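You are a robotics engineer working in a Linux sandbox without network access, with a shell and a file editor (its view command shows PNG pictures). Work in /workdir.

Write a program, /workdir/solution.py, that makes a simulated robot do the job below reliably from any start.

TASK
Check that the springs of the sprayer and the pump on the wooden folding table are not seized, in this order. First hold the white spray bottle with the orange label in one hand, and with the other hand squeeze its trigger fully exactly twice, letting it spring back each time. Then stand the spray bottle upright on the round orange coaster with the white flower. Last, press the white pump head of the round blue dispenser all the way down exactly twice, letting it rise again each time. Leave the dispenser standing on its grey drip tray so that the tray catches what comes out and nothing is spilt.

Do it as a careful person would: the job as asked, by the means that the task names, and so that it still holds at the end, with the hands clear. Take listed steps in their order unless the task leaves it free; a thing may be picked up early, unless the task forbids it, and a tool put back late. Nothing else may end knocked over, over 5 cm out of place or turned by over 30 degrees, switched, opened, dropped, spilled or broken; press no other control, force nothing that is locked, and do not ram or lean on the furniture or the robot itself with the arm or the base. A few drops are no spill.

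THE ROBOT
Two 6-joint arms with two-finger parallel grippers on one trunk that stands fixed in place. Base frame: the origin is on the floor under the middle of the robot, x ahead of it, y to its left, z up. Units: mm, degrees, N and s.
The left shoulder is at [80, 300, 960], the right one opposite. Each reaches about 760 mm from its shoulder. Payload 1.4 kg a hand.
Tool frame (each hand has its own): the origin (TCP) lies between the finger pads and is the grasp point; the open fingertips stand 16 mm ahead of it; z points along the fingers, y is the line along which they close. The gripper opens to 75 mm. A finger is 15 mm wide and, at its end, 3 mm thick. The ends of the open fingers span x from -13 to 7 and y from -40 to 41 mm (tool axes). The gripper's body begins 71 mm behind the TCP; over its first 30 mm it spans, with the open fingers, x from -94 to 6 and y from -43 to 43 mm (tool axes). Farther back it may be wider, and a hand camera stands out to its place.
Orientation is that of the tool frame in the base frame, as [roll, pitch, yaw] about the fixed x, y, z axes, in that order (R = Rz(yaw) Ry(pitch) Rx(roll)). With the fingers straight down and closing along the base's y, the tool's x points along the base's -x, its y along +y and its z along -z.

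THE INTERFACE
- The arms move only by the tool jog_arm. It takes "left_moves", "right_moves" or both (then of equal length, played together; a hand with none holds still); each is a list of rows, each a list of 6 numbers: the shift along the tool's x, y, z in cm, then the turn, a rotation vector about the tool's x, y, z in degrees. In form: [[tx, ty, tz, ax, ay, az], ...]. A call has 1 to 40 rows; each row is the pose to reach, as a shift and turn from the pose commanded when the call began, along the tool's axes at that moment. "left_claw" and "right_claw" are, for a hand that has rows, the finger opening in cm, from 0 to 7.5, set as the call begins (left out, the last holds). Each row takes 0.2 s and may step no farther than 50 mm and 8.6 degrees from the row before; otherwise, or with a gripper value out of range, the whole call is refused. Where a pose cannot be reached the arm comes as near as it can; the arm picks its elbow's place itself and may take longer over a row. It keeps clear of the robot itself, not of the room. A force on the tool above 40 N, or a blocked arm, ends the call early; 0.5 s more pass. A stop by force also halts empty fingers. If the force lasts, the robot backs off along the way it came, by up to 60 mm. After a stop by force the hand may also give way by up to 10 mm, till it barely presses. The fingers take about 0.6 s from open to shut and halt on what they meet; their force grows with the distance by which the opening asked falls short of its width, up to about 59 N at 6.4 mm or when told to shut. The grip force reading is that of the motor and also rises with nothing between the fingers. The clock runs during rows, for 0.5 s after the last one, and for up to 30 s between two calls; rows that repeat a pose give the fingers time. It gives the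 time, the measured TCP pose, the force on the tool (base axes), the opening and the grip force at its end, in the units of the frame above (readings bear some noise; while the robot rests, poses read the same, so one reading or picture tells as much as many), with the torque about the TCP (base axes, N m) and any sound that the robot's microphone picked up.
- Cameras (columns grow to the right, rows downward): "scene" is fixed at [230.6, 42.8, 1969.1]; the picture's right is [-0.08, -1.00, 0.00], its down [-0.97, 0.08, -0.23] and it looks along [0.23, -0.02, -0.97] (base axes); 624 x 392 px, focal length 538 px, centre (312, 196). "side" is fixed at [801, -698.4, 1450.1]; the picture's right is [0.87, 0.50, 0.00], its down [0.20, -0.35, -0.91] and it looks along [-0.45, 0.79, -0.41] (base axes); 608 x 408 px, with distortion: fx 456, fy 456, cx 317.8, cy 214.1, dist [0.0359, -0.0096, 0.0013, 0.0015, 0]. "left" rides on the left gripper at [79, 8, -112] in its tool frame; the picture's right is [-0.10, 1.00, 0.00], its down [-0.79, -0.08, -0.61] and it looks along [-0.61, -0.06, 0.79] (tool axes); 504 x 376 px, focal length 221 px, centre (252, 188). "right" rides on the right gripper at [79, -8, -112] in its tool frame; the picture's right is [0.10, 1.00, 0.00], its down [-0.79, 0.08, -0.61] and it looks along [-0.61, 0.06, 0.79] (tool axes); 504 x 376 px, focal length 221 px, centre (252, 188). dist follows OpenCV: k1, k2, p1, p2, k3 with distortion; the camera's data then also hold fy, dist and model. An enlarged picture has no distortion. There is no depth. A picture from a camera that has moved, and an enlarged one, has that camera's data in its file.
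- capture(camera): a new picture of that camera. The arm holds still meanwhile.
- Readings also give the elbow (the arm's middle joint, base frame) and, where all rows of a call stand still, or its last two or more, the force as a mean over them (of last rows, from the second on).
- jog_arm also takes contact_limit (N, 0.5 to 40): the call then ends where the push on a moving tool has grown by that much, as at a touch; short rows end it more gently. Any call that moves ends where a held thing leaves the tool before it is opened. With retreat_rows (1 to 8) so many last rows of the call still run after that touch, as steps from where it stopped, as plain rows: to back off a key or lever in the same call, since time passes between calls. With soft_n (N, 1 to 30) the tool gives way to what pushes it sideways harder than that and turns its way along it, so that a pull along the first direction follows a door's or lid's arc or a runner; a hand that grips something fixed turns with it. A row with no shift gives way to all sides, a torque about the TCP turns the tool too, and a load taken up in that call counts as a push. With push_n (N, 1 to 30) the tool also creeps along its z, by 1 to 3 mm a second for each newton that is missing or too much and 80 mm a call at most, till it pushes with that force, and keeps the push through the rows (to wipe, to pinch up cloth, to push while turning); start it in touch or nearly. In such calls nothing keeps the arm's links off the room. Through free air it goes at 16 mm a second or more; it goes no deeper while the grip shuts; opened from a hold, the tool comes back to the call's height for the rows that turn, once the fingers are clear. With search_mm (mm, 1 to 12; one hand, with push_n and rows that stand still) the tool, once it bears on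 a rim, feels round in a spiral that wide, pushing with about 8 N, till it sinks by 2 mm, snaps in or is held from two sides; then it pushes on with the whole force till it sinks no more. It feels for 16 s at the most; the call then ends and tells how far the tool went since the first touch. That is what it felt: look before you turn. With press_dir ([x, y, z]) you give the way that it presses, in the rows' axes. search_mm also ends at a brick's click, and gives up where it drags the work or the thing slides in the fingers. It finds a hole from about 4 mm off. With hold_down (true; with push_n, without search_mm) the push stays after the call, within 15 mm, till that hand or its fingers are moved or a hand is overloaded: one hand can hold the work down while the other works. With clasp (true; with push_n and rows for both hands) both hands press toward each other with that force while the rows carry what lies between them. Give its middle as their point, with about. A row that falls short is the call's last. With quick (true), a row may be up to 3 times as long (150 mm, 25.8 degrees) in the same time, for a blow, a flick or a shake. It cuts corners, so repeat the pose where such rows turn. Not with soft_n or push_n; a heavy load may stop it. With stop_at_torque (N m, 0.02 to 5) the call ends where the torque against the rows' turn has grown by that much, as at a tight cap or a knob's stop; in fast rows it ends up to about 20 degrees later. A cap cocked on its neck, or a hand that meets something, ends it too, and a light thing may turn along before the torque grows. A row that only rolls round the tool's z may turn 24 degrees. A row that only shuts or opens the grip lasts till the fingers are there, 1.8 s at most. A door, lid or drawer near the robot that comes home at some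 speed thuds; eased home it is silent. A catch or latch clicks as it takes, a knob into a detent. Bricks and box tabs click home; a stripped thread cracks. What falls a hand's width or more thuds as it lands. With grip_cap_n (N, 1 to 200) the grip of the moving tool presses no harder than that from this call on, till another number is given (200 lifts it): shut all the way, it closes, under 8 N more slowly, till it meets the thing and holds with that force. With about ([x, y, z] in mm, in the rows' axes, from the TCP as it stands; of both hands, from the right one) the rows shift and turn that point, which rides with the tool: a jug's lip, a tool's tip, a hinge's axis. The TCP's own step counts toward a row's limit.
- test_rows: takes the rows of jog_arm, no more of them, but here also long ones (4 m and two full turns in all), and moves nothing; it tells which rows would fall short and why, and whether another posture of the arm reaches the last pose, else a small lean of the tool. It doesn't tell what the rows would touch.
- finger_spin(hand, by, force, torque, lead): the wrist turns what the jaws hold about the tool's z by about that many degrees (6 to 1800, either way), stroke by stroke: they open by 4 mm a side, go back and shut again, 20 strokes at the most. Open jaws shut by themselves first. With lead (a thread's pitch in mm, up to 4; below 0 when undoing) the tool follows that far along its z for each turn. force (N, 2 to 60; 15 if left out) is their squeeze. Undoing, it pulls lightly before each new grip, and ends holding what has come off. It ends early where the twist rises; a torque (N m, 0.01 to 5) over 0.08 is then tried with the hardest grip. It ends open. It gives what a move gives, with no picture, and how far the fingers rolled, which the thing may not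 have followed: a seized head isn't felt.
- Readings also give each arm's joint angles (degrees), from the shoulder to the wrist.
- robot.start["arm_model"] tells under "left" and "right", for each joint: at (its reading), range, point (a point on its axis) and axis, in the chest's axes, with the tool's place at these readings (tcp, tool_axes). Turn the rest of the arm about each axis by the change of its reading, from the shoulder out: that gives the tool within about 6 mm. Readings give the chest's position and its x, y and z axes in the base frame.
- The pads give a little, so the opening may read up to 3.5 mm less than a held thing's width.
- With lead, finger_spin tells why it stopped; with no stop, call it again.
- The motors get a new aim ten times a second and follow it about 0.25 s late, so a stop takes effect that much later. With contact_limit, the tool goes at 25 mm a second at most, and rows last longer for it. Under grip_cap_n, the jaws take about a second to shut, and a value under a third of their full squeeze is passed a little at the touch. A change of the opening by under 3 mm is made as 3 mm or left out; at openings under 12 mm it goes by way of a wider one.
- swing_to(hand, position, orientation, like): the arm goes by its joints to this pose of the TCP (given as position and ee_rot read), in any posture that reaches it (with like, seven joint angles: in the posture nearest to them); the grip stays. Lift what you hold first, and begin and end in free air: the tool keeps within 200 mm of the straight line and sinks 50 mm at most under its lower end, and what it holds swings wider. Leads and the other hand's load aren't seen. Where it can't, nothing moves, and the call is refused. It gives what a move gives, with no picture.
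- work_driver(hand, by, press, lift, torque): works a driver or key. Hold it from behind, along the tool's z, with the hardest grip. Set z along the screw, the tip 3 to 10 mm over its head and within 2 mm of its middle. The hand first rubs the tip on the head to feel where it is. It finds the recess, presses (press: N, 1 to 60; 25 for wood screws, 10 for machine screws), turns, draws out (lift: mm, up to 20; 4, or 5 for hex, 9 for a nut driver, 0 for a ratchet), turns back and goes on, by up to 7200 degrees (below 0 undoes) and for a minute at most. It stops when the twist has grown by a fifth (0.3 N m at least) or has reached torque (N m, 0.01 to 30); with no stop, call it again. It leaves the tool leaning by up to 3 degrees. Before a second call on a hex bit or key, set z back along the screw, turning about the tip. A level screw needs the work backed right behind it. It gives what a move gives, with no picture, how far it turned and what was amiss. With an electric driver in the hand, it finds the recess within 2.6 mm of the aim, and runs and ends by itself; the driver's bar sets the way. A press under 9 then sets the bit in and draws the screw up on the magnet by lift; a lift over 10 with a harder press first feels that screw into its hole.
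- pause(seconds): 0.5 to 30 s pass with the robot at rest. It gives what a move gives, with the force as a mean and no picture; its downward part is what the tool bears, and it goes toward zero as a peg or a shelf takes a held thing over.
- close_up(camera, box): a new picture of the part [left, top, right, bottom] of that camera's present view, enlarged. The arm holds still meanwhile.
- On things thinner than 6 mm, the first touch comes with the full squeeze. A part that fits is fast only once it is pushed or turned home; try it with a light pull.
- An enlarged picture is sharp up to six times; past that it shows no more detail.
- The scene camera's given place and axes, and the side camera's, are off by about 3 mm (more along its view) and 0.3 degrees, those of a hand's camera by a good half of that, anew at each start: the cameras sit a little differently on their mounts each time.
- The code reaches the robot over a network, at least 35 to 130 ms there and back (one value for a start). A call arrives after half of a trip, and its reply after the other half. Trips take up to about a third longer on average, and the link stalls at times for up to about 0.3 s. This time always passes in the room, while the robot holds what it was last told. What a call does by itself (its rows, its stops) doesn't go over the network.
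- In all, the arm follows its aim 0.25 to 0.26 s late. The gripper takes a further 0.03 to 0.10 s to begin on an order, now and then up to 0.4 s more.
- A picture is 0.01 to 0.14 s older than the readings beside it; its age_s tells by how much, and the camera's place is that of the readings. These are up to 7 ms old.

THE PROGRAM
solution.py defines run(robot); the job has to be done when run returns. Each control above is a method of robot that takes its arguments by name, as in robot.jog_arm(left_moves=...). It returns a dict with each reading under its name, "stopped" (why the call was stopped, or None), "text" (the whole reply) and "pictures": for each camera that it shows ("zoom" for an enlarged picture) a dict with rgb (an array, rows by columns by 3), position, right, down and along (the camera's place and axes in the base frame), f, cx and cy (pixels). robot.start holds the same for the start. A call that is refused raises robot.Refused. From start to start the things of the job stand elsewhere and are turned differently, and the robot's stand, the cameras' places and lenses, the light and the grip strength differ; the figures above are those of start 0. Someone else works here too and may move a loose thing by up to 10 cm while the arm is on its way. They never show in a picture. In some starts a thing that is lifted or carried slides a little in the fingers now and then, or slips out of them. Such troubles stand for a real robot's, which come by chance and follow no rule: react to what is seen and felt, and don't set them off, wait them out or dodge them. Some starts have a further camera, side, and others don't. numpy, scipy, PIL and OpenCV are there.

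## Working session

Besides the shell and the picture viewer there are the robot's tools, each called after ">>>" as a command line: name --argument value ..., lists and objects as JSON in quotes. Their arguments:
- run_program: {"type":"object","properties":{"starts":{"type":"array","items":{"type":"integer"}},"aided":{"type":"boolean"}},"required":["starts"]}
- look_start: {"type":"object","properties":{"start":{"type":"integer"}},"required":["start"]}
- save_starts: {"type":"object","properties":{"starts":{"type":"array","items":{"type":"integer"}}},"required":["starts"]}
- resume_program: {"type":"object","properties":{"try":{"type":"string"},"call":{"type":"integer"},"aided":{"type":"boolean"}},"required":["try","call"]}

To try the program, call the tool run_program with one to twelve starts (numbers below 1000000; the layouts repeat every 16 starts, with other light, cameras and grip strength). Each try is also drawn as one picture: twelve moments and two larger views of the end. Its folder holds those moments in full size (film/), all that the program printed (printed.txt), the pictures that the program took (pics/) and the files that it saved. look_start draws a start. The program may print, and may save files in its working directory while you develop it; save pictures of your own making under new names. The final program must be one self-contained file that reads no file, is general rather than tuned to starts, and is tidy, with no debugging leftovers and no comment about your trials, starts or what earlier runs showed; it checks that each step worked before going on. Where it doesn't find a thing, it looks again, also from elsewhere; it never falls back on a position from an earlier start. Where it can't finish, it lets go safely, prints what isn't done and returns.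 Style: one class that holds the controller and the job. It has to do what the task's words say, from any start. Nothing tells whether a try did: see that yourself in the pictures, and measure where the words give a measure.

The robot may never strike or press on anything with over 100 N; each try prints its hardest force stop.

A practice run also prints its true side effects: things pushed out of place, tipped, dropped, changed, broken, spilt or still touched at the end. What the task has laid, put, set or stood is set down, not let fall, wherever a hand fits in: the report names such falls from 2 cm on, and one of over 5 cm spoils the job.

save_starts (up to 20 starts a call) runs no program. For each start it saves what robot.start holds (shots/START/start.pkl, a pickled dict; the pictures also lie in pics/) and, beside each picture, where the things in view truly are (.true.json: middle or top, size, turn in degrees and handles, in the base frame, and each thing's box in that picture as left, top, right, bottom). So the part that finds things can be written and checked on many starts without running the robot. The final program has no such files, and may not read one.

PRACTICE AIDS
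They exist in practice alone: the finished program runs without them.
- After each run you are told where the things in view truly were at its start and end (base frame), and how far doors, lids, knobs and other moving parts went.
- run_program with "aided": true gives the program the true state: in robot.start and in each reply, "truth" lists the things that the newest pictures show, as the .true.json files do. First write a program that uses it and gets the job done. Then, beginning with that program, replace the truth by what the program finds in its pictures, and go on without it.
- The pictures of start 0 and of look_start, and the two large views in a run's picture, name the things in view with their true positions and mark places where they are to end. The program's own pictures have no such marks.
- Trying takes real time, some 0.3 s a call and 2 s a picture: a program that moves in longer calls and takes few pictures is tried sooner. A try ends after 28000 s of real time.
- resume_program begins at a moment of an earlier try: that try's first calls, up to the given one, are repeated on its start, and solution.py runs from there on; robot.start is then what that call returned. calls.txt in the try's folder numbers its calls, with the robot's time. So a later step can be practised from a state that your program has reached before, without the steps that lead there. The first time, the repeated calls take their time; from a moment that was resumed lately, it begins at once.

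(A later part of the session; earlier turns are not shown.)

```bash
cd /workdir && sed -n 1,420p src/b_job.py
```

```text
# ---------------------------------------------------------------- the robot and the job

# Boxes (low corner, high corner) that hold an open hand, in its tool frame.
HAND = np.array([((-20, -46, -5), (7, 46, 16)), ((-52, -60, -40), (7, 60, -5)),
                 ((-94, -72, -100), (7, 72, -40)), ((-94, -46, -270), (7, 46, -100)),
                 ((0, -32, -145), (104, 32, -95))], float)
FINGERTIP = np.array([7.0, 0.0, 14.0])
STIFFNESS = np.radians([80, 80, 80, 10, 10, 10])  # N m for a degree of each joint
FRICTION = np.array([0.25, 0.75, 0.5, 0.45, 0.3, 0.3])  # degrees by which a joint usually trails
MOST_LAG = 196.0  # an arm that is farther from its command counts as blocked
LEAST_ELBOW = 22.0  # nearer to full stretch the arm is hard to steer
EASY_JOINTS = np.array([0.0, 40.0, 90.0, -20.0, 90.0, 0.0])
NO_ERROR = np.zeros(9)  # of an arm's six joints, then of its place
HOME = {"left": (np.array([340.0, 340.0, 1120.0]), pointing(0, 20)),
        "right": (np.array([340.0, -340.0, 1120.0]), pointing(0, 20))}
LOOKOUT = {"left": (np.array([340.0, 440.0, 1090.0]), pointing(-25, 50)),
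           "right": (np.array([340.0, -440.0, 1090.0]), pointing(25, 50))}
OPEN = 7.5
CARRY = 18.0  # height at which the bottle travels, so that it stays upright if it slips
STEPS = 12  # steps of the job that may be begun, repeated ones included


class Job:
    """The controller of both arms and the steps of the job."""

    def __init__(self, robot):
        self.robot = robot
        self.state = robot.start
        self.cameras = {name: developed(picture) for name, picture in robot.start["pictures"].items()}
        self.arms = {hand: self.arm_model(hand) for hand in HOME}
        self.joints = {hand: self.read_joints(hand) for hand in HOME}
        self.command = dict(self.joints)
        self.friction = {hand: FRICTION for hand in HOME}
        self.trail = {hand: np.zeros(6) for hand in HOME}  # what friction now takes of the command
        self.error = {hand: NO_ERROR for hand in HOME}
        self.things = {}
        self.load = None  # the bottle's pose in the right hand
        self.opening = OPEN  # that frees the right hand from the bottle
        self.squeezes = 0
        self.presses = 0

    # ------------------------------------------------------------ kinematics

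    def arm_model(self, hand):
        given = self.state["arm_model"][hand]
        chest = np.array(self.state["chest position"], float), np.array(self.state["chest axes"], float).T
        real = np.linalg.norm(given["axis"], axis=1) > 0.5
        tool = np.array(given["tcp"], float), Rotation.from_matrix(np.transpose(given["tool_axes"])).as_matrix()
        limits = np.array(given["range"], float)[real]
        limits[2, 0] = LEAST_ELBOW
        return dict(real=real, at=np.array(given["at"])[real], range=limits,
                    points=placed(chest, given["point"])[real], tool=chain(chest, tool),
                    axes=unit(np.array(given["axis"])[real] @ chest[1].T))

    def forward(self, hand, joints):
        """The tool's pose, and its turn and shift for a degree of each joint."""
        arm = self.arms[hand]
        link, points, axes = (np.zeros(3), np.eye(3)), [], []
        for point, axis, rotation in zip(arm["points"], arm["axes"],
                                         turn(arm["axes"] * (joints - arm["at"])[:, None])):
            points.append(placed(link, point))
            axes.append(link[1] @ axis)
            link = chain(link, (point - rotation @ point, rotation))
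        tool = chain(link, arm["tool"])
        return tool, np.c_[axes, np.radians(np.cross(axes, tool[0] - points))].T

    def inverse(self, hand, pose, joints, margin=0.5, error=NO_ERROR):
        """Joint readings for a pose, and by how much they miss it."""
        low, high = self.arms[hand]["range"].T + np.outer((margin, -margin), (1, 1, 2.5, 1, 1, 1))
        weights = np.array([3.5, 3.5, 3.5, 1, 1, 1])
        for _ in range(30):
            tool, slopes = self.forward(hand, joints + error[:6])
            miss = weights * np.r_[turn_of(pose[1] @ tool[1].T), pose[0] - error[6:] - tool[0]]
            if np.linalg.norm(miss) < 0.05:
                break
            slopes = weights[:, None] * slopes
            step = np.linalg.solve(slopes.T @ slopes + 0.01 * np.eye(6), slopes.T @ miss)
            joints = np.clip(joints + step / max(1, abs(step).max() / 20), low, high)
        return joints, np.linalg.norm(miss)

    def give(self, hand, joints, way=UP):
        """How far the command has to lead the soft joints for a newton this way at the fingertips."""
        tool, slopes = self.forward(hand, joints)
        levers = (np.degrees(slopes[3:].T) + np.cross(slopes[:3].T, tool[1] @ FINGERTIP)) @ way
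        return levers / 1000 / STIFFNESS

    def borne(self, hand):
        """The weight that the hand bears; below zero, how hard it presses down."""
        give = self.give(hand, self.joints[hand])
        return (self.command[hand] - self.joints[hand] - self.trail[hand]) @ give / (give @ give)

    def reading(self, hand):
        return (np.array(self.state[hand + "_position"], float),
                Rotation.from_euler("xyz", self.state[hand + "_ee_rot"], degrees=True).as_matrix())

    def read_joints(self, hand):
        joints = np.array(self.state[hand + "_joint angles"])[self.arms[hand]["real"]]
        return self.inverse(hand, self.reading(hand), joints, -7)[0]

    def pose(self, hand):
        """Where the hand truly is, by its readings and the errors that its camera has shown."""
        error = self.error[hand]
        return shifted(self.forward(hand, self.joints[hand] + error[:6])[0], error[6:])

    def heading(self, hand):
        return heading_of(self.pose(hand)[1][:, 2])

    def width(self, hand):
        return self.state[hand + "_gripper_width"]

    # ------------------------------------------------------------ motion

    def jog(self, hand, commands, claw=None, **options):
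        """Takes one arm's command through these joint angles; tells why it was stopped, if it was."""
        start = invert(self.forward(hand, self.command[hand])[0])
        poses = [chain(start, self.forward(hand, joints)[0]) for joints in commands]
        options[hand + "_moves"] = [np.r_[shift / 10, turn_of(rotation)].tolist() for shift, rotation in poses]
        if claw is not None:
            options[hand + "_claw"] = claw
        self.state = self.robot.jog_arm(**options)
        self.joints = {side: self.read_joints(side) for side in HOME}
        self.command[hand] = commands[-1]
        if self.state["stopped"]:
            self.command[hand], self.trail[hand] = self.joints[hand], np.zeros(6)
        return self.state["stopped"]

    def glide(self, hand, pose, speed, force):
        """One straight move to a true pose, leading the joints by their friction and their load."""
        joints, start = self.joints[hand], self.pose(hand)
        before = self.borne(hand)
        after = before if force is None else force
        distance, angle = gap(start, pose)
        count = int(max(distance / speed, 6 * angle / speed, 12 * abs(after - before) / speed)) + 1
        path, gives = [joints], [self.give(hand, joints) * before]
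        for part in np.arange(1, count + 1) / count:
            goal, miss = self.inverse(hand, between(start, pose, part), path[-1], error=self.error[hand])
            if miss > 20:
                raise RuntimeError(f"the {hand} hand cannot reach where it has to go")
            path.append(goal)
            gives.append(self.give(hand, path[-1]) * (before + part * (after - before)))
        way = np.sign(path[-1] - joints) * (abs(path[-1] - joints) > 0.1)
        self.trail[hand] = np.where(way, way * self.friction[hand], self.command[hand] - joints - gives[0])
        commands = np.vstack([self.command[hand], np.add(path, gives)[1:] + self.trail[hand]])
        commands[:, 2] = np.maximum(commands[:, 2], LEAST_ELBOW - 3)
        rows = []
        for a, b in zip(commands, commands[1:]):
            distance, angle = gap(self.forward(hand, a)[0], self.forward(hand, b)[0])
            rows += list(np.linspace(a, b, int(max(distance / 46, angle / 8)) + 2)[1:])
        for first in range(0, len(rows), 40):
            if self.jog(hand, rows[first:first + 40]):
                raise RuntimeError(f"the {hand} arm was stopped: {self.state['stopped']}")
        rest = self.command[hand] - self.joints[hand] - self.give(hand, self.joints[hand]) * self.borne(hand)
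        learnt = np.clip(way * rest, 0.3 * FRICTION, 2.2 * FRICTION)
        self.friction[hand] = self.friction[hand] + 0.7 * abs(way) * (learnt - self.friction[hand])
        self.trail[hand] = np.where(way, way * self.friction[hand], self.trail[hand])

    def move(self, hand, pose, within=None, speed=30.0, force=None):
        """Moves to a true pose, bearing a force if one is given, and corrects till it is within so many mm."""
        self.glide(hand, pose, speed, force)
        for _ in range(3 if within else 0):
            if gap(self.pose(hand), pose)[0] < within:
                break
            self.glide(hand, pose, speed, None)

    def creep(self, hand, start, goal):
        """Follows a straight line in short steps, each of which makes good the error of the last."""
        count = int(gap(start, goal)[0] / 11) + 1
        for part in np.arange(1, count + 1) / count:
            self.glide(hand, between(start, goal, part), 5, None)

    def fingers(self, hand, opening, aside=np.zeros(3), **options):
        """Sets the opening while the hand goes along by a little; gives the width that the fingers reach."""
        joints = self.joints[hand]
        change = self.inverse(hand, shifted(self.forward(hand, joints)[0], aside), joints, -7)[0] - joints
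        self.jog(hand, [self.command[hand] + change] * 5, opening, **options)
        return self.width(hand)

    def relax(self, hand):
        """In free air, a lead beyond friction is an error in the count of the command."""
        if abs(self.command[hand] - self.joints[hand]).max() > 2.5:
            self.command[hand] = self.joints[hand] + self.trail[hand].clip(-FRICTION, FRICTION)

    # ------------------------------------------------------------ planning

    def hindrances(self, names):
        """Points on the things that a hand has to keep clear of."""
        points = [np.zeros((1, 3))]
        if "dispenser" in names:
            wall = lathe(*[(z, 62) for z in range(30, 140, 25)], (165, 25), (PUMP_TOP, 20))
            spout = [(x, 0, PUMP_TOP) for x in range(0, 120, 10)]
            tray = [(x, y, 30) for x in range(-65, 116, 20) for y in (-60, -30, 0, 30, 60)]
            points.append(placed(self.things["dispenser"], np.vstack([wall, spout, tray])))
        if "bottle" in names:
            points += [placed(self.things["bottle"], part) for _, part in BOTTLE["parts"]]
        return np.vstack(points)

    def room(self, hand, poses, names=("dispenser",), margin=6.0):
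        """The least room that the hand has on straight ways through these poses; none if out of reach."""
        points, joints, least = self.hindrances(names), EASY_JOINTS, np.inf
        steps = [poses[0]]
        for a, b in zip(poses, poses[1:]):
            distance, angle = gap(a, b)
            count = int(max(distance, 4 * angle) / 40) + 1
            steps += [between(a, b, (i + 1) / count) for i in range(count)]
        for pose in steps:
            local = placed(invert(pose), points)[:, None]
            least = min(least, np.linalg.norm(local - local.clip(HAND[:, 0], HAND[:, 1]), axis=-1).min())
            joints, miss = self.inverse(hand, pose, joints, margin, self.error[hand])
            if miss > 1 or least == 0:
                return 0.0
        return least

    def travel(self, hand, pose):
        """Takes an empty hand to a pose by a way that is clear."""
        start = self.pose(hand)
        high = [shifted(end, max(0, TABLE + 330 - end[0][2]) * UP) for end in (start, pose)]
        routes = [[], [HOME[hand]], high[:1], high[1:], high, [high[0], HOME[hand], high[1]]]
        rooms = [min(30, self.room(hand, [start, *stops, pose], self.things, -3)) for stops in routes]
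        if max(rooms) == 0:
            raise RuntimeError(f"there is no clear way for the {hand} hand")
        for stop in (*routes[np.argmax(rooms)], pose):
            self.move(hand, stop, speed=40, force=0)
            self.relax(hand)

    @staticmethod
    def lane(pose, heading, tilt, *stations):
        """Hand poses at (distance back along the heading, height) from a thing's foot."""
        return [(pose[0] - back * level(heading) + height * UP, pointing(heading, tilt))
                for back, height in stations]

    def can_lift(self, lane, margin, room):
        """Whether the right hand gets along a lane and up from its end."""
        return (self.room("right", lane, margin=margin) > room
                and self.room("right", [shifted(lane[-1], 25 * UP)], margin=margin) > room / 3)

    def body_lane(self, pose, margin, room):
        """The way of the right hand to the bottle's body, from one of its narrow sides."""
        for tilt, height in ((27, 50), (23, 58), (19, 67)):
            for side in (0, 180):
                heading = heading_of(pose[1][:, 0]) + side
                lane = self.lane(pose, heading, tilt, (165, height + 65), (95, height + 10), (12, height))
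                if abs(wrap(heading)) < 100 and self.can_lift(lane, margin, room):
                    return lane
        return None

    def neck_lane(self, pose, heading):
        """The way of the right hand to the bottle's neck, with one finger behind the trigger."""
        return self.lane(pose, heading, 10, (130, 205), (66, 192), (5, 192))

    @staticmethod
    def trigger_lane(pose, heading):
        """The way of the left hand to where it can pinch the trigger against the collar."""
        across = max((pose[1][:, 1], -pose[1][:, 1]), key=lambda way: way @ level(heading))
        axes = np.c_[-pose[1][:, 2], np.cross(pose[1][:, 2], across), across] @ turn([0, 6, 0])
        pinch = placed(pose, (-14, 0, 201))
        return [(pinch - back * across + rise * UP, axes) for back, rise in ((130, 15), (62, 0), (8, 0))]

    def strength(self, joints):
        """How hard the left hand can press down in a posture before its arm counts as blocked."""
        force, tool = 20.0, self.forward("left", joints)[0]
        for _ in range(3):
            force *= MOST_LAG / gap(tool, self.forward("left", joints - force * self.give("left", joints))[0])[0]
        return force

    def pump_lane(self, pose):
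        """The way of the left fingertips to the pump head, in a posture that can press hard."""
        spout, choices = heading_of(pose[1][:, 0]), []
        spot = shifted(pose, -8 * level(spout))  # a press behind the middle keeps the spout over the tray
        stations = (60, PUMP_TOP + 15), (0, PUMP_TOP + 15), (0, PUMP_TOP - 25)
        for heading in range(-70, 30, 5):
            for tilt in range(6, 31, 4) if abs(wrap(heading - spout)) < 115 else ():
                tips = self.lane(spot, heading, 25, (135, PUMP_TOP + 10)) + self.lane(spot, heading, tilt, *stations)
                hands = [shifted(tip, -tip[1] @ FINGERTIP) for tip in tips]
                if self.room("left", hands, ("bottle",), 9) > 25:
                    force = self.strength(self.inverse("left", hands[-1], EASY_JOINTS)[0])
                    choices.append((min(force, 26) - 0.02 * abs(heading + 20) - 0.02 * abs(tilt - 18), hands[:3]))
        if not choices:
            raise RuntimeError("the pump cannot be reached")
        return max(choices, key=lambda choice: choice[0])[1]

    def places(self):
        """Free places on the table for the bottle, the nearest first."""
        bottle, coaster, dispenser = (self.things[name][0] for name in THINGS)
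        places = np.array([(bottle[0] - back, bottle[1] + left, TABLE)
                           for back in range(0, 161, 20) for left in range(-160, 161, 20)])
        places = places[(places[:, 0] >= min(bottle[0], coaster[0] + 20, dispenser[0] - 85))
                        & ((places[:, 0] <= dispenser[0]) | (places[:, 1] >= bottle[1]))]
        apart = np.linalg.norm((places[:, None] - self.hindrances(("dispenser",)))[..., :2], axis=-1).min(1)
        crowding = np.maximum(0, 80 - apart) + np.maximum(0, 105 - np.linalg.norm(places - coaster, axis=1))
        order = np.argsort(np.linalg.norm(places - bottle, axis=1) + 20 * crowding)
        return places[order[apart[order] > 65]]

    # ------------------------------------------------------------ seeing

    def picture(self, camera, points=None):
        """A new picture; with points, enlarged to show them."""
        if points is None:
            return developed(self.robot.capture(camera=camera)["pictures"][camera])
        pixels = project(self.cameras[camera], points)[0]
        size = np.array(self.cameras[camera]["rgb"].shape[1::-1])
        half = size * np.clip(((np.ptp(pixels, axis=0) / 2 + 25) / size).max(), 0.15, 0.5)
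        middle = np.clip((pixels.min(0) + pixels.max(0)) / 2, half, size - half)
        box = np.rint(np.r_[middle - half, middle + half]).astype(int).tolist()
        return developed(self.robot.close_up(camera=camera, box=box)["pictures"]["zoom"])

    def grippers(self):
        return [(gripper_model(self.width(hand)), self.pose(hand)) for hand in HOME]

    def corrected(self, hand, picture, covers=()):
        """A hand camera's picture with the place where that camera truly is."""
        change = chain(self.pose(hand), invert(self.reading(hand)))
        axes = {key: change[1] @ picture[key] for key in ("right", "down", "along")}
        return dict(picture, position=placed(change, picture["position"]),
                    covers=[*self.grippers(), *covers], **axes)

    def look(self, camera, points=None):
        """A picture from any camera; a fixed one enlarges the points."""
        if camera in HOME:
            return self.corrected(camera, self.picture(camera))
        return dict(self.picture(camera, points), covers=self.grippers())

    def measure(self, name, guess, camera):
        """A thing's pose from a close look, or None if it isn't near the guess."""
        points = placed(guess, np.vstack([part for _, part in THINGS[name]["parts"]]))
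        picture = self.look(camera, points)
        if name == "coaster" and "bottle" in self.things:
            picture["covers"].append((BOTTLE, self.things["bottle"]))
        ways = freedom((0, 0, 0), (12, 12, 0)) if name == "coaster" else freedom((0, 0, 8), (8, 8, 0))
        pose, met, _ = fit(picture, THINGS[name], guess, ways, True)
        return pose if met > 0.55 else None

    def locate(self, name, cameras=("scene", "side")):
        """Looks for a thing where it was last, then all over the table; None if it isn't seen."""
        grid = np.stack(np.meshgrid(np.arange(340, 900, 7.0), np.arange(-650, 500, 7.0), TABLE), -1).reshape(-1, 3)
        turns = [turn(angle * UP) for angle in range(0, 360, 360 if name == "coaster" else 15)]
        for everywhere in (False, True) if name in self.things else (True,):
            for camera in (camera for camera in cameras if camera in self.cameras):
                guesses = search(self.look(camera), THINGS[name], grid, turns) if everywhere else [self.things[name]]
                for guess in guesses[:2]:
                    pose = self.measure(name, guess, camera)
                    if pose is not None:
                        return pose
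        return None

    def find(self, name):
        """Finds a thing while the hands are at home, if need be with the arms aside and with their cameras."""
        pose = self.locate(name)
        if pose is None:
            for hand in HOME:
                self.travel(hand, LOOKOUT[hand])
            pose = self.locate(name) or self.locate(name, HOME)
            for hand in HOME:
                self.travel(hand, HOME[hand])
        if pose is None:
            raise RuntimeError(f"the {name} is not to be seen")
        self.things[name] = pose

    def confirm(self, name):
        """Makes sure that a thing has not gone elsewhere."""
        pose = self.locate(name)
        if pose is not None and max(np.divide(gap(self.things[name], pose), (14, 6))) > 1:
            self.things[name] = pose
            raise RuntimeError(f"the {name} has been moved")

    def sight(self, hand, shape, pose, wide=False, picture=None, covers=()):
        """Learns where the hand truly is from how its camera sees a thing at a known pose."""
        picture, before = picture or self.picture(hand), self.error[hand]
        for scale in (1.0, 0.3) if wide else (0.3,):
            sigma = scale * np.r_[np.full(6, 2.0), np.full(3, 7.0)]
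            tool, slopes = self.forward(hand, self.joints[hand] + self.error[hand][:6])
            slopes[3:] += np.radians(np.cross(slopes[:3].T, pose[0] - tool[0])).T
            ways = -np.c_[slopes, np.eye(6)[:, 3:]] * sigma
            fits = [fit(self.corrected(hand, picture, covers), shape, pose, ways, far) for far in (False, True)]
            _, met, gone = max(fits, key=lambda found: found[1])
            self.error[hand] = self.error[hand] + sigma * gone
        if met < 0.5:
            self.error[hand] = before
            raise RuntimeError(f"the {hand} hand does not see what it is going to")
        return self.corrected(hand, picture)

    def enter(self, hand, shape, pose, lane):
        """Goes from the middle of a lane to its end, and tries again if the hand misses that."""
        for _ in range(3):
            self.creep(hand, lane[1], lane[2])
            if gap(self.pose(hand), lane[2])[0] < 5:
                return
            self.creep(hand, lane[2], lane[1])
            self.sight(hand, shape, pose)
        raise RuntimeError(f"the {hand} hand does not get to its place")

    def withdraw(self, hand):
        """Backs an empty hand straight away from what it is at, and takes it home."""
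        start = self.pose(hand)
        if self.room(hand, [start], self.things, -7) < 25:
            self.move(hand, shifted(start, 4 * UP - 95 * level(self.heading(hand))), speed=15, force=0)
        self.travel(hand, HOME[hand])

    # ------------------------------------------------------------ the bottle

    def held(self):
        return chain(self.pose("right"), self.load)

    def upright(self, place, heading):
        """The held bottle's pose, upright at a place, when the hand has this heading."""
        return place, turn((heading - self.heading("right") + heading_of(self.held()[1][:, 0])) * UP)

    def carry(self, pose, within=None, speed=20.0, force=None):
        self.move("right", chain(pose, invert(self.load)), within, speed, force)

    def look_in_hand(self):
        """Sees how the bottle now sits in the right hand."""
        picture = self.picture("right")
        ways = freedom((1, 4, 1), (5, 1, 5), self.held(), self.pose("right"))
        pose, met, _ = fit(self.corrected("right", picture), BOTTLE, self.held(), ways, True)
        if met < 0.5 or self.width("right") < 20:
            raise RuntimeError("the bottle is not in the right hand as it was")
        self.things["bottle"], self.load = pose, chain(invert(self.pose("right")), pose)
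        return picture
```

```bash
cd /workdir && sed -n 420,640p src/b_job.py; cat src/z_dev.py; cat sm.py ed.py lg.sh show.py
```

```text
        return picture

    def grasp(self, lane, opening, low, high):
        """Takes the bottle at the end of a lane, where it is between low and high thick, and lifts it."""
        pose, self.opening = self.things["bottle"], opening
        self.fingers("right", opening)
        self.travel("right", lane[0])
        self.confirm("bottle")
        self.sight("right", BOTTLE, pose, wide=True)
        self.move("right", lane[1], speed=15)
        self.sight("right", BOTTLE, pose)
        self.enter("right", BOTTLE, pose, lane)
        if not low < self.fingers("right", 0, grip_cap_n=35) < high:
            raise RuntimeError("the right hand missed the bottle")
        self.load = chain(invert(self.pose("right")), pose)
        self.carry(shifted(pose, CARRY * UP), 6, force=6.5)

    def set_down(self, pose):
        """Lowers the bottle, hands its weight over and lets go."""
        self.carry(pose, speed=8)
        weight = self.borne("right")
        for part in (0.65, 0.3, 0):
            place = np.r_[pose[0][:2], min(pose[0][2], self.held()[0][2])]
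            self.carry((place, pose[1]), force=part * weight)
        self.things["bottle"], self.load = (np.r_[self.held()[0][:2], pose[0][2]], pose[1]), None
        self.fingers("right", self.opening)

    def turn_bottle(self, lane):
        """Takes the bottle by its neck and stands it so that its body can be gripped."""
        pose, heading = self.things["bottle"], heading_of(lane[0][1][:, 2])
        self.grasp(lane, 5.0, 20, 38)
        goals = [(abs(angle) + 6 * rank, place, angle)
                 for rank, place in enumerate(self.places()) for angle in range(-90, 91, 10)]
        for _, place, angle in sorted(goals, key=lambda goal: goal[0]):
            goal = place, turn(angle * UP) @ pose[1]
            if self.can_lift(self.neck_lane(goal, heading + angle), 9, 20) and self.body_lane(goal, 13, 35):
                self.carry(shifted(goal, CARRY * UP))
                self.set_down(goal)
                return
        raise RuntimeError("there is no place to turn the bottle in")

    def present_bottle(self):
        """Holds the bottle where the left hand can get at its trigger; gives that hand's heading."""
        for place in self.places():
            for heading in (55, 45, 65, 35, 75, 25):
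                pose = self.upright(place + CARRY * UP, heading)
                if (self.room("right", [chain(pose, invert(self.load))], margin=8) > 25
                        and self.room("left", self.trigger_lane(pose, heading - 90), margin=10) > 35):
                    self.carry(pose, 8)
                    return heading - 90
        raise RuntimeError("there is no place where both hands reach the bottle")

    def trigger_pull(self, pose):
        """By how many degrees the left camera sees the trigger pulled."""
        picture = self.sight("left", BOTTLE_BODY, pose)
        picture["covers"].append((BOTTLE_BODY, pose))
        pivot = chain(pose, (TRIGGER_PIVOT, np.eye(3)))
        halfway = chain(pivot, chain((np.zeros(3), turn([0, -10, 0])), (-TRIGGER_PIVOT, np.eye(3))))
        return 10 - 10 * fit(picture, TRIGGER, halfway, freedom((0, 10, 0), (0, 0, 0), halfway, pivot), True)[2][0]

    def squeeze(self, pose):
        """Pinches the trigger against the collar, with the hand following it halfway, and lets it go."""
        follow = 8 * pose[1][:, 0]
        width = self.fingers("left", 0, follow, grip_cap_n=42)
        self.fingers("left", OPEN, -follow)
        if not 36 < width < 56:
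            raise RuntimeError("the trigger was not pulled all the way")
        self.squeezes += 1

    def work_trigger(self):
        heading = self.present_bottle()
        self.look_in_hand()
        lane = self.trigger_lane(self.held(), heading)
        self.fingers("left", OPEN)
        self.travel("left", lane[0])
        self.sight("left", BOTTLE, self.held(), wide=True)
        self.move("left", lane[1], speed=15)
        while True:
            self.look_in_hand()
            pose = self.held()
            lane = self.trigger_lane(pose, heading)
            if self.trigger_pull(pose) > 6:
                raise RuntimeError("the trigger has not sprung back")
            if self.squeezes == 2:
                break
            self.enter("left", BOTTLE_BODY, pose, lane)
            self.squeeze(pose)
            self.creep("left", lane[2], lane[1])
        self.move("left", lane[0])
        self.travel("left", HOME["left"])

    def stand_bottle(self):
        coaster, start = self.things["coaster"], self.held()
        goal = self.upright(coaster[0] + 5 * UP, heading_of(coaster[0] - self.arms["right"]["points"][0]))
        self.carry(shifted(goal, 15 * UP), 8, 25)
        picture = self.look_in_hand()
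        try:
            self.sight("right", COASTER, coaster, True, picture, [(BOTTLE, self.held())])
        except RuntimeError:
            self.carry(start)
            raise
        self.carry(shifted(goal, 10 * UP), 5)
        self.set_down(goal)

    def on_coaster(self):
        return np.linalg.norm((self.things["bottle"][0] - self.things["coaster"][0])[:2]) < 20

    def work_bottle(self):
        pose = self.things["bottle"]
        heading = min((wrap(heading_of(pose[1][:, 1]) + side) for side in (0, 180)), key=lambda a: abs(a - 20))
        lane, neck = self.body_lane(pose, 7, 20), self.neck_lane(pose, heading)
        if lane is None and self.can_lift(neck, 2, 10):
            self.turn_bottle(neck)
            return
        lane = lane or self.body_lane(pose, 0.5, 3)
        if lane is None:
            raise RuntimeError("the bottle cannot be reached")
        self.grasp(lane, OPEN, 48, 64)
        self.look_in_hand()
        if self.squeezes < 2:
            self.work_trigger()
        self.stand_bottle()

    # ------------------------------------------------------------ the pump

    def head_is_up(self, pose):
        picture = self.sight("left", DISPENSER, pose)
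        up, down = (fit(picture, PUMP_HEAD, shifted(pose, -depth * UP), freedom((0, 0, 1.5), (1, 1, 1)))[1]
                    for depth in (0, PUMP_STROKE))
        return up > min(0.6, down)

    def pump_depth(self, pose):
        """How far below the top of the risen head the left camera sees the fingertips."""
        unloaded = self.error["left"]
        self.sight("left", DISPENSER_BODY, pose, wide=True)
        height = placed(self.pose("left"), FINGERTIP)[2]
        self.error["left"] = unloaded
        return pose[0][2] + PUMP_TOP - height

    def press(self, pose, above):
        """Presses the head down in one brisk stroke, drawing it a little away from the spout."""
        bottom = shifted(above, -36 * UP - 5 * pose[1][:, 0])
        most = min(26, self.strength(self.joints["left"]))
        self.relax("left")
        self.move("left", shifted(above, -13 * UP), speed=4, force=0)
        self.presses += 1
        try:
            self.move("left", bottom, speed=60, force=-min(19.5, most))
            depth = self.pump_depth(pose)
            if depth < PUMP_STROKE - 2:
                self.move("left", bottom, force=-most)
                depth = self.pump_depth(pose)
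        finally:
            self.move("left", shifted(above, 5 * UP), force=0)
        if not PUMP_STROKE - 4 < depth < PUMP_STROKE + 8:
            self.presses -= 1
            raise RuntimeError("the pump head has not gone all the way down")

    def work_pump(self):
        pose = self.things["dispenser"]
        self.error["left"] = np.r_[self.error["left"][:6], 0, 0, 0]
        lane = self.pump_lane(pose)
        self.fingers("left", 0)
        self.travel("left", lane[0])
        self.confirm("dispenser")
        self.sight("left", DISPENSER, pose, wide=True)
        while True:
            self.move("left", lane[1], speed=15)
            if not self.head_is_up(pose):
                raise RuntimeError("the pump head has not risen")
            if self.presses == 2:
                break
            self.enter("left", DISPENSER, pose, lane)
            self.press(pose, lane[2])
        self.move("left", lane[0])

    # ------------------------------------------------------------ the whole job

    def clear_hands(self):
        """Stands down what is still held and takes both hands home."""
        for hand in HOME:
            if hand == "right" and self.load is not None and self.width(hand) > 20:
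                self.set_down(self.upright(np.r_[self.held()[0][:2], TABLE], self.heading(hand)))
            if gap(self.pose(hand), HOME[hand])[0] > 40:
                if hand == "right" and self.width(hand) < 10 * self.opening - 5:
                    self.load = None
                    self.fingers(hand, self.opening)
                self.withdraw(hand)

    def undone(self):
        parts = {"squeezing the trigger twice": self.squeezes == 2,
                 "standing the bottle on the coaster": len(self.things) == len(THINGS) and self.on_coaster(),
                 "pressing the pump twice": self.presses == 2}
        return [part for part, done in parts.items() if not done]

    def run(self):
        for hand in HOME:
            self.move(hand, shifted(self.pose(hand), (-10, 0, 110)), speed=40)
            self.move(hand, HOME[hand], speed=45)
        for _ in range(STEPS):
            try:
                self.clear_hands()
                for name in THINGS:
                    self.find(name)
                if self.squeezes < 2 or not self.on_coaster():
                    self.work_bottle()
                elif self.presses < 2:
                    self.work_pump()
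                else:
                    print("The job is done.")
                    return
            except (RuntimeError, self.robot.Refused) as trouble:
                print(f"Trying again: {trouble}.")
        self.clear_hands()
        print("Not done:", ", ".join(self.undone()) or "the last check")


def run(robot):
    Job(robot).run()


import pickle, traceback, sys, time
LOG = []; MOVES = []; TXT = open('dev.txt', 'w'); _fit = fit
def say(*a): print(*a, file=TXT, flush=True)
_print = print
def print(*a, **k):
    _print(*a, **k)
    if 'file' not in k: _print('!!!', *a, file=TXT, flush=True)
def r1(v): return np.round(np.asarray(v, float), 1).tolist()
def fit(picture, shape, guess, ways, wide=False):
    out = _fit(picture, shape, guess, ways, wide)
    if LOG:
        rim = outline(shape, out[0], picture)
        LOG[-1]['fits'].append(dict(px=project(picture, placed(out[0], rim[0]))[0], col=rim[2], met=out[1], guess=guess, pose=out[0], ways=ways, wide=wide, kind=len(shape['parts']),
                                    cam={k: v for k, v in picture.items() if k not in ('rgb', 'maps')}))
    say('      fit#%d %s met %.2f' % (len(LOG) - 1, sys._getframe(1).f_code.co_name, out[1]), 'd', r1(out[0][0] - guess[0]), r1(turn_of(out[0][1] @ guess[1].T)), '|x| %.1f' % np.linalg.norm(out[2]))
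    return out
def who():
    f = sys._getframe(2); n = []
    while f and len(n) < 4:
        if f.f_code.co_name not in ('jog', 'picture', 'run', 'move', 'glide', 'carry', 'work', 'attempt', '<genexpr>', '<listcomp>', 'g'): n.append(f.f_code.co_name)
        if f.f_code.co_name == 'run': break
        f = f.f_back
    return '<'.join(n[:2])
class Dev(Job):
    T = {}; S = {}; calls = 0
    def tell(self, reply):
        self.calls += 1
        for t in reply.get('truth', []):
            n = t['name']; v = r1(t['centre']) + [t.get('yaw'), t.get('tilt'), t.get('now')]
            if any(k in n for k in ('spray', 'coaster', 'detergent', 'odds')) and self.T.get(n) != v:
                if 'trigger' in n or 'pump' in n:
                    if abs((self.T.get(n, [0])[-1] or 0) - (v[-1] or 0)) > 1.5: say('        TRUE', n, v[-1])
                elif n not in self.S or np.abs(np.subtract(self.S[n], v[:5])).max() > 2: say('        TRUE', n[:14], v[:5]); self.S[n] = v[:5]
                self.T[n] = v
    def jog(self, hand, command, *a, **k):
        before = (self.command[hand], self.joints[hand])
        out = super().jog(hand, command, *a, **k); s = self.state; p = self.pose(hand)
        say('%3d %5.1f %s %s' % (self.calls + 1, s['time'], hand[0].upper(), who()), r1(p[0]), 'h%.0f t%.1f' % (heading_of(p[1][:, 2]), -np.degrees(np.arcsin(p[1][2, 2]))),
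            'b%.1f' % self.borne(hand), 'F', np.round(s[hand + '_force']).astype(int).tolist(), 'w', s[hand + '_gripper_width'], s[hand + '_finger_force'], out or '', s.get('sound') or '')
        MOVES.append(dict(hand=hand, who=who(), rows=np.array(command), before=before, joints=self.joints[hand], trail=self.trail[hand], load=self.load is not None, time=s['time'], F=s[hand + '_force'], stop=out))
        self.tell(s); return out
    def picture(self, camera, *a, **k):
        p = super().picture(camera, *a, **k)
        LOG.append(dict(cam=camera, tag=who(), pic={k: v for k, v in p.items() if k != 'maps'}, fits=[], T=dict(self.T), things=dict(self.things), load=self.load,
                        poses={h: self.pose(h) for h in HOME}, read={h: self.reading(h) for h in HOME}, joints=dict(self.joints), error=dict(self.error)))
        return p
    def trigger_pull(self, *a):
        v = super().trigger_pull(*a); say('      PULL', r1(v), 'true', self.T.get('stain spray trigger', [0])[-1]); return v
    def head_is_up(self, *a):
        v = super().head_is_up(*a); say('      UP', v, 'true', self.T.get('detergent pump', [0])[-1]); return v
    def clear_hands(self):
        say('=== CLEAR'); super().clear_hands()
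    def pump_depth(self, *a):
        v = super().pump_depth(*a); say('      DEPTH', r1(v), 'true', self.T.get('detergent pump', [0])[-1], 'b%.1f' % self.borne('left'), 'most %.1f' % self.strength(self.joints['left'])); return v
class Wrap:
    def __init__(s, r): s.r = r; s.start = r.start; s.Refused = r.Refused; s.job = None
    def __getattr__(s, n):
        def g(**k):
            o = getattr(s.r, n)(**k)
            if n != 'jog_arm': s.job.tell(o)
            return o
        return g
def run(robot):
    w = Wrap(robot); w.job = j = Dev(w); j.tell(robot.start); j.calls = 0; t0 = time.process_time()
    try: j.run()
    except Exception: say(traceback.format_exc()); print(traceback.format_exc().splitlines()[-1])
    say('cpu', time.process_time() - t0)
    pickle.dump(LOG, open('log.pkl', 'wb')); pickle.dump(MOVES, open('moves.pkl', 'wb'))
import sys,glob,re,os
for d in sorted(glob.glob('runs/'+sys.argv[1]+'*'),key=lambda s:int(s.split('start')[1])):
    if not os.path.exists(d+'/dev.txt'): print(d,'no log'); continue
    t=open(d+'/dev.txt').read(); L=t.splitlines()
    trig=[l.split()[-1] for l in L if 'TRUE stain spray trigger' in l]; pump=[l.split()[-1] for l in L if 'TRUE detergent pump' in l]
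    W=[re.search(r' w (\S+) (\S+)',l).groups() for l in L if 'fingers<squeeze' in l][::2]
    last=lambda k:([re.search(r'\[(.*)\]',l).group(1) for l in L if 'TRUE '+k+' [' in l] or ['0,0'])[-1]
    b,c=eval(last('stain spray')),eval(last('orange felt co'))
    T=[l.split()[1] for l in L if re.match(r' *\d+ +[\d.]+ [LR] ',l)]
    print(d[5:],'t',T[-1],'trig',' '.join(trig),'w',' '.join(a for a,_ in W),'| pull',' '.join(l.split()[1] for l in L if 'PULL' in l),'| pump',' '.join(pump),'dep',' '.join(l.split()[1] for l in L if 'DEPTH' in l),'| off',round(b[0]-c[0]),round(b[1]-c[1]),'tilt',b[-1])
    for l in L:
        if l.startswith('!!!') and 'job is done' not in l or 'Error' in l: print('     ',l[:150])
    m={}
    for l in L:
        r=re.search(r'fit#(\d+) (\w+) met (\S+)',l)
        if r: k=(r.group(2),r.group(1)); m[k]=max(m.get(k,0),float(r.group(3)))
    print('      low:',' '.join(f'{k[0][:7]}#{k[1]}={v}' for k,v in m.items() if v<0.6 and k[0]!='trigger_pull'))
class Ed:
    def __init__(s,f): s.f=f; s.t=open(f).read()
    def rep(s,x,y):
        assert s.t.count(x)==1,(s.t.count(x),x); s.t=s.t.replace(x,y); s.save()
    def between(s,a,b,new):
        assert s.t.count(a)==1,(s.t.count(a),a); i=s.t.index(a); k=s.t.index(b,i+1); s.t=s.t[:i]+new+s.t[k:]; s.save()
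    def save(s): open(s.f,'w').write(s.t)
B=Ed('/workdir/src/b_job.py'); A=Ed('/workdir/src/a_vision.py'); Z=Ed('/workdir/src/z_dev.py')
#!/bin/sh
# lg.sh RUN PATTERN N : log from the first line matching PATTERN, N lines, short fits
cut -c1-140 runs/$1/dev.txt | grep -v '^  File\|^    [a-z~]\|^ *~\|^Traceback' | awk -v p="$2" '$0~p{f=1} f' | sed 's/  */ /g; s/<work_[a-z]*//' | head -${3:-60}
import pickle,sys,cv2,numpy as np,glob
from mont import mont
def img(e,i,fit=True):
    m=cv2.resize(e['pic']['rgb'],None,fx=2,fy=2,interpolation=cv2.INTER_CUBIC)
    if e['fits'] and fit:
        f=e['fits'][-1]
        for u,c in zip((f['px'].clip(-999,9999)+.5)*2-.5,f['col']): cv2.circle(m,tuple(int(a*16) for a in u),24,[(255,0,255),(0,255,0),(255,255,0),(0,0,255)][c],-1,cv2.LINE_AA,4)
    if e['cam'] in('left','right'): m=m[::-1,::-1].copy()
    cv2.putText(m,f"{i} {e['cam']} {e['tag'][:28]} "+('%.2f'%e['fits'][-1]['met'] if e['fits'] else ''),(5,34),0,1.2,(255,255,0),3); return m
if __name__=='__main__':
    L=pickle.load(open(sorted(glob.glob('runs/'+sys.argv[1]))[-1]+'/log.pkl','rb'))
    idx=eval(sys.argv[2]) if len(sys.argv)>2 else range(len(L))
    mont([img(L[i],i) for i in idx],'pics/a.png',*(map(int,sys.argv[3:])))
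```

>>> run_program --starts '[0,7,9,12]' --aided true

```text
start 0: the program ran to its end; ended at 81 s after 77 calls; force stops 0; side effects: none; picture: runs/022_start0/film.png
truly, at the start (base frame, mm): stain spray middle [613.0, -52.0, 1015.0], turned 73.0 degrees; stain spray trigger middle [602.0, -87.0, 1105.0], turned to -0.0 degrees (shut 0.0, open 20.0); orange felt coaster with transfer middle [433.0, -88.0, 882.0], turned -79.0 degrees; detergent pump middle [570.0, 189.0, 1076.0], slid to -0.0 (shut 0.0, open 18.0); odds and ends tray middle [570.0, 187.0, 895.0], turned 90.0 degrees; detergent dispenser middle [570.0, 212.0, 980.0], turned 0.0 degrees; blue washcloth middle [493.0, -552.0, 883.0], its own corners [[386.0, -455.0, 883.0], [394.0, -653.0, 883.0], [593.0, -645.0, 884.0], [585.0, -448.0, 884.0]], 100% lying open; stain kit drawer middle [597.0, 410.0, 750.0], slid to 0.0 (shut 0.0, open 336.0); kitchen scale tare button middle [664.0, -273.0, 899.0], slid to -0.0 (shut 0.0, open 2.0); spare pacs drawer middle [597.0, -470.0, 750.0], slid to 0.0 (shut 0.0, open 336.0); stain brush middle [670.0, 352.0, 897.0], turned -80.0 degrees; sponge middle [670.0, 482.0, 896.0]; sock drawer middle [597.0, -30.0, 750.0], slid to -0.0 (shut 0.0, open 336.0)
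truly, at the end (base frame, mm): stain spray middle [613.0, -52.0, 1015.0], turned 73.0 degrees; stain spray trigger middle [602.0, -87.0, 1105.0], turned to -0.0 degrees (shut 0.0, open 20.0); orange felt coaster with transfer middle [433.0, -88.0, 882.0], turned -79.0 degrees; detergent pump middle [570.0, 204.0, 1076.0], slid to -0.0 (shut 0.0, open 18.0); detergent dispenser middle [570.0, 227.0, 980.0], turned 0.0 degrees; blue washcloth middle [493.0, -552.0, 883.0], its own corners [[386.0, -455.0, 883.0], [394.0, -653.0, 883.0], [593.0, -645.0, 884.0], [585.0, -448.0, 884.0]], 100% lying open; odds and ends tray middle [570.0, 189.0, 895.0], turned 90.0 degrees; stain brush middle [670.0, 352.0, 897.0], turned -80.0 degrees; kitchen scale tare button middle [664.0, -273.0, 899.0], slid to -0.0 (shut 0.0, open 2.0); sponge middle [670.0, 482.0, 896.0]
truly, parts that move: stain spray trigger turns from 0 (shut) to 20 (open) degrees: -0 at the start, -0 to -0 on the way, -0 at the end; detergent pump slides from 0 (shut) to 18 (open) mm: -0 at the start, -0 to 18 on the way, -0 at the end; stain kit drawer slides from 0 (shut) to 336 (open) mm: 0 at the start, 0 to 0 on the way, 0 at the end; kitchen scale tare button slides from 0 (shut) to 2 (open) mm: -0 at the start, -0 to -0 on the way, -0 at the end; spare pacs drawer slides from 0 (shut) to 336 (open) mm: 0 at the start, 0 to 0 on the way, 0 at the end; sock drawer slides from 0 (shut) to 336 (open) mm: -0 at the start, -0 to -0 on the way, -0 at the end

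start 7: the program ran to its end; ended at 61 s after 71 calls; force stops 0; side effects: detergent was pushed out of place; picture: runs/022_start7/film.png
truly, at the start (base frame, mm): stain spray middle [508.0, -79.0, 1015.0], turned 3.0 degrees; stain spray trigger middle [471.0, -81.0, 1105.0], turned to -0.0 degrees (shut 0.0, open 20.0); orange felt coaster with transfer middle [444.0, -324.0, 882.0], turned -112.0 degrees; detergent pump middle [537.0, 177.0, 1076.0], slid to -0.0 (shut 0.0, open 18.0); odds and ends tray middle [537.0, 175.0, 895.0], turned 90.0 degrees; detergent dispenser middle [537.0, 200.0, 980.0], turned 0.0 degrees; kitchen scale tare button middle [631.0, -285.0, 899.0], slid to -0.0 (shut 0.0, open 2.0); stain kit drawer middle [597.0, 360.0, 750.0], slid to 0.0 (shut 0.0, open 336.0); stain brush middle [637.0, 340.0, 897.0], turned -80.0 degrees; blue washcloth middle [493.0, -602.0, 883.0], its own corners [[386.0, -505.0, 883.0], [394.0, -703.0, 883.0], [593.0, -695.0, 884.0], [585.0, -498.0, 884.0]], 100% lying open; sponge middle [637.0, 470.0, 896.0]; spare pacs drawer middle [597.0, -520.0, 750.0], slid to 0.0 (shut 0.0, open 336.0); sock drawer middle [597.0, -80.0, 750.0], slid to -0.0 (shut 0.0, open 336.0); kitchen scale middle [717.0, -230.0, 889.0], turned -90.0 degrees
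truly, at the end (base frame, mm): stain spray middle [508.0, -79.0, 1015.0], turned 3.0 degrees; stain spray trigger middle [471.0, -81.0, 1105.0], turned to -0.0 degrees (shut 0.0, open 20.0); orange felt coaster with transfer middle [444.0, -324.0, 882.0], turned -112.0 degrees; detergent pump middle [502.0, 190.0, 1058.0], slid to -0.0 (shut 0.0, open 18.0); detergent dispenser middle [528.0, 213.0, 966.0], turned -6.0 degrees; odds and ends tray middle [536.0, 188.0, 895.0], turned 91.0 degrees; kitchen scale tare button middle [631.0, -285.0, 899.0], slid to -0.0 (shut 0.0, open 2.0); stain brush middle [637.0, 340.0, 897.0], turned -80.0 degrees; blue washcloth middle [493.0, -602.0, 883.0], its own corners [[386.0, -505.0, 883.0], [394.0, -703.0, 883.0], [593.0, -695.0, 884.0], [585.0, -498.0, 884.0]], 100% lying open; sponge middle [637.0, 470.0, 896.0]; stain kit drawer middle [597.0, 360.0, 750.0], slid to 0.0 (shut 0.0, open 336.0)
truly, parts that move: stain spray trigger turns from 0 (shut) to 20 (open) degrees: -0 at the start, -0 to -0 on the way, -0 at the end; detergent pump slides from 0 (shut) to 18 (open) mm: -0 at the start, -0 to -0 on the way, -0 at the end; kitchen scale tare button slides from 0 (shut) to 2 (open) mm: -0 at the start, -0 to -0 on the way, -0 at the end; stain kit drawer slides from 0 (shut) to 336 (open) mm: 0 at the start, 0 to 0 on the way, 0 at the end; spare pacs drawer slides from 0 (shut) to 336 (open) mm: 0 at the start, 0 to 0 on the way, 0 at the end; sock drawer slides from 0 (shut) to 336 (open) mm: -0 at the start, -0 to -0 on the way, -0 at the end
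RuntimeError: the dispenser is not to be seen

start 9: the program ran to its end; ended at 88 s after 77 calls; force stops 0; side effects: none; picture: runs/022_start9/film.png
truly, at the start (base frame, mm): stain spray middle [532.0, -30.0, 1015.0], turned -23.0 degrees; stain spray trigger middle [498.0, -16.0, 1105.0], turned to -0.0 degrees (shut 0.0, open 20.0); orange felt coaster with transfer middle [449.0, -251.0, 882.0], turned -65.0 degrees; detergent pump middle [570.0, 209.0, 1076.0], slid to -0.0 (shut 0.0, open 18.0); odds and ends tray middle [570.0, 207.0, 895.0], turned 90.0 degrees; detergent dispenser middle [570.0, 232.0, 980.0], turned 0.0 degrees; stain kit drawer middle [597.0, 360.0, 750.0], slid to 0.0 (shut 0.0, open 336.0); blue washcloth middle [493.0, -602.0, 883.0], its own corners [[386.0, -505.0, 883.0], [394.0, -703.0, 883.0], [593.0, -695.0, 884.0], [585.0, -498.0, 884.0]], 100% lying open; kitchen scale tare button middle [664.0, -253.0, 899.0], slid to -0.0 (shut 0.0, open 2.0); stain brush middle [670.0, 372.0, 897.0], turned -80.0 degrees; spare pacs drawer middle [597.0, -520.0, 750.0], slid to 0.0 (shut 0.0, open 336.0); sock drawer middle [597.0, -80.0, 750.0], slid to -0.0 (shut 0.0, open 336.0); sponge middle [670.0, 502.0, 896.0]
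truly, at the end (base frame, mm): stain spray middle [532.0, -30.0, 1015.0], turned -23.0 degrees; stain spray trigger middle [498.0, -16.0, 1105.0], turned to -0.0 degrees (shut 0.0, open 20.0); orange felt coaster with transfer middle [449.0, -251.0, 882.0], turned -65.0 degrees; detergent pump middle [569.0, 223.0, 1076.0], slid to -0.0 (shut 0.0, open 18.0); detergent dispenser middle [570.0, 246.0, 980.0], turned -1.0 degrees; odds and ends tray middle [570.0, 208.0, 895.0], turned 90.0 degrees; blue washcloth middle [493.0, -602.0, 883.0], its own corners [[386.0, -505.0, 883.0], [394.0, -703.0, 883.0], [593.0, -695.0, 884.0], [585.0, -498.0, 884.0]], 100% lying open; kitchen scale tare button middle [664.0, -253.0, 899.0], slid to -0.0 (shut 0.0, open 2.0); stain brush middle [670.0, 372.0, 897.0], turned -80.0 degrees; sponge middle [670.0, 502.0, 896.0]
truly, parts that move: stain spray trigger turns from 0 (shut) to 20 (open) degrees: -0 at the start, -0 to -0 on the way, -0 at the end; detergent pump slides from 0 (shut) to 18 (open) mm: -0 at the start, -0 to 18 on the way, -0 at the end; stain kit drawer slides from 0 (shut) to 336 (open) mm: 0 at the start, 0 to 0 on the way, 0 at the end; kitchen scale tare button slides from 0 (shut) to 2 (open) mm: -0 at the start, -0 to -0 on the way, -0 at the end; spare pacs drawer slides from 0 (shut) to 336 (open) mm: 0 at the start, 0 to 0 on the way, 0 at the end; sock drawer slides from 0 (shut) to 336 (open) mm: -0 at the start, -0 to -0 on the way, -0 at the end

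start 12: the program ran to its end; ended at 90 s after 81 calls; force stops 0; side effects: none; picture: runs/022_start12/film.png
truly, at the start (base frame, mm): stain spray middle [588.0, -157.0, 1015.0], turned 76.0 degrees; stain spray trigger middle [580.0, -193.0, 1105.0], turned to -0.0 degrees (shut 0.0, open 20.0); orange felt coaster with transfer middle [495.0, -294.0, 882.0], turned -70.0 degrees; detergent pump middle [588.0, 127.0, 1076.0], slid to -0.0 (shut 0.0, open 18.0); detergent dispenser middle [588.0, 150.0, 980.0], turned 0.0 degrees; odds and ends tray middle [588.0, 125.0, 895.0], turned 90.0 degrees; kitchen scale tare button middle [682.0, -335.0, 899.0], slid to -0.0 (shut 0.0, open 2.0); stain kit drawer middle [647.0, 310.0, 750.0], slid to 0.0 (shut 0.0, open 336.0); stain brush middle [688.0, 290.0, 897.0], turned -80.0 degrees; sponge middle [688.0, 420.0, 896.0]; sock drawer middle [647.0, -130.0, 750.0], slid to -0.0 (shut 0.0, open 336.0); kitchen scale middle [768.0, -280.0, 889.0], turned -90.0 degrees; blue washcloth middle [543.0, -652.0, 883.0], its own corners [[436.0, -555.0, 883.0], [444.0, -753.0, 883.0], [643.0, -745.0, 884.0], [635.0, -548.0, 884.0]], 100% lying open; spare pacs drawer middle [647.0, -570.0, 750.0], slid to 0.0 (shut 0.0, open 336.0); dosing cup middle [798.0, 460.0, 910.0], turned -90.0 degrees; brass door key middle [835.0, 295.0, 881.0], turned -70.0 degrees
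truly, at the end (base frame, mm): stain spray middle [588.0, -157.0, 1015.0], turned 76.0 degrees; stain spray trigger middle [580.0, -193.0, 1105.0], turned to -0.0 degrees (shut 0.0, open 20.0); orange felt coaster with transfer middle [495.0, -294.0, 882.0], turned -70.0 degrees; detergent pump middle [588.0, 143.0, 1076.0], slid to -0.0 (shut 0.0, open 18.0); detergent dispenser middle [588.0, 165.0, 980.0], turned 0.0 degrees; kitchen scale tare button middle [682.0, -335.0, 899.0], slid to -0.0 (shut 0.0, open 2.0); odds and ends tray middle [588.0, 126.0, 895.0], turned 90.0 degrees; stain brush middle [688.0, 290.0, 897.0], turned -80.0 degrees; sponge middle [688.0, 420.0, 896.0]; blue washcloth middle [543.0, -652.0, 883.0], its own corners [[436.0, -555.0, 883.0], [444.0, -753.0, 883.0], [643.0, -745.0, 884.0], [635.0, -548.0, 884.0]], 100% lying open
truly, parts that move: stain spray trigger turns from 0 (shut) to 20 (open) degrees: -0 at the start, -0 to -0 on the way, -0 at the end; detergent pump slides from 0 (shut) to 18 (open) mm: -0 at the start, -0 to 18 on the way, -0 at the end; kitchen scale tare button slides from 0 (shut) to 2 (open) mm: -0 at the start, -0 to -0 on the way, -0 at the end; stain kit drawer slides from 0 (shut) to 336 (open) mm: 0 at the start, 0 to 0 on the way, 0 at the end; sock drawer slides from 0 (shut) to 336 (open) mm: -0 at the start, -0 to -0 on the way, -0 at the end; spare pacs drawer slides from 0 (shut) to 336 (open) mm: 0 at the start, 0 to 0 on the way, 0 at the end
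```

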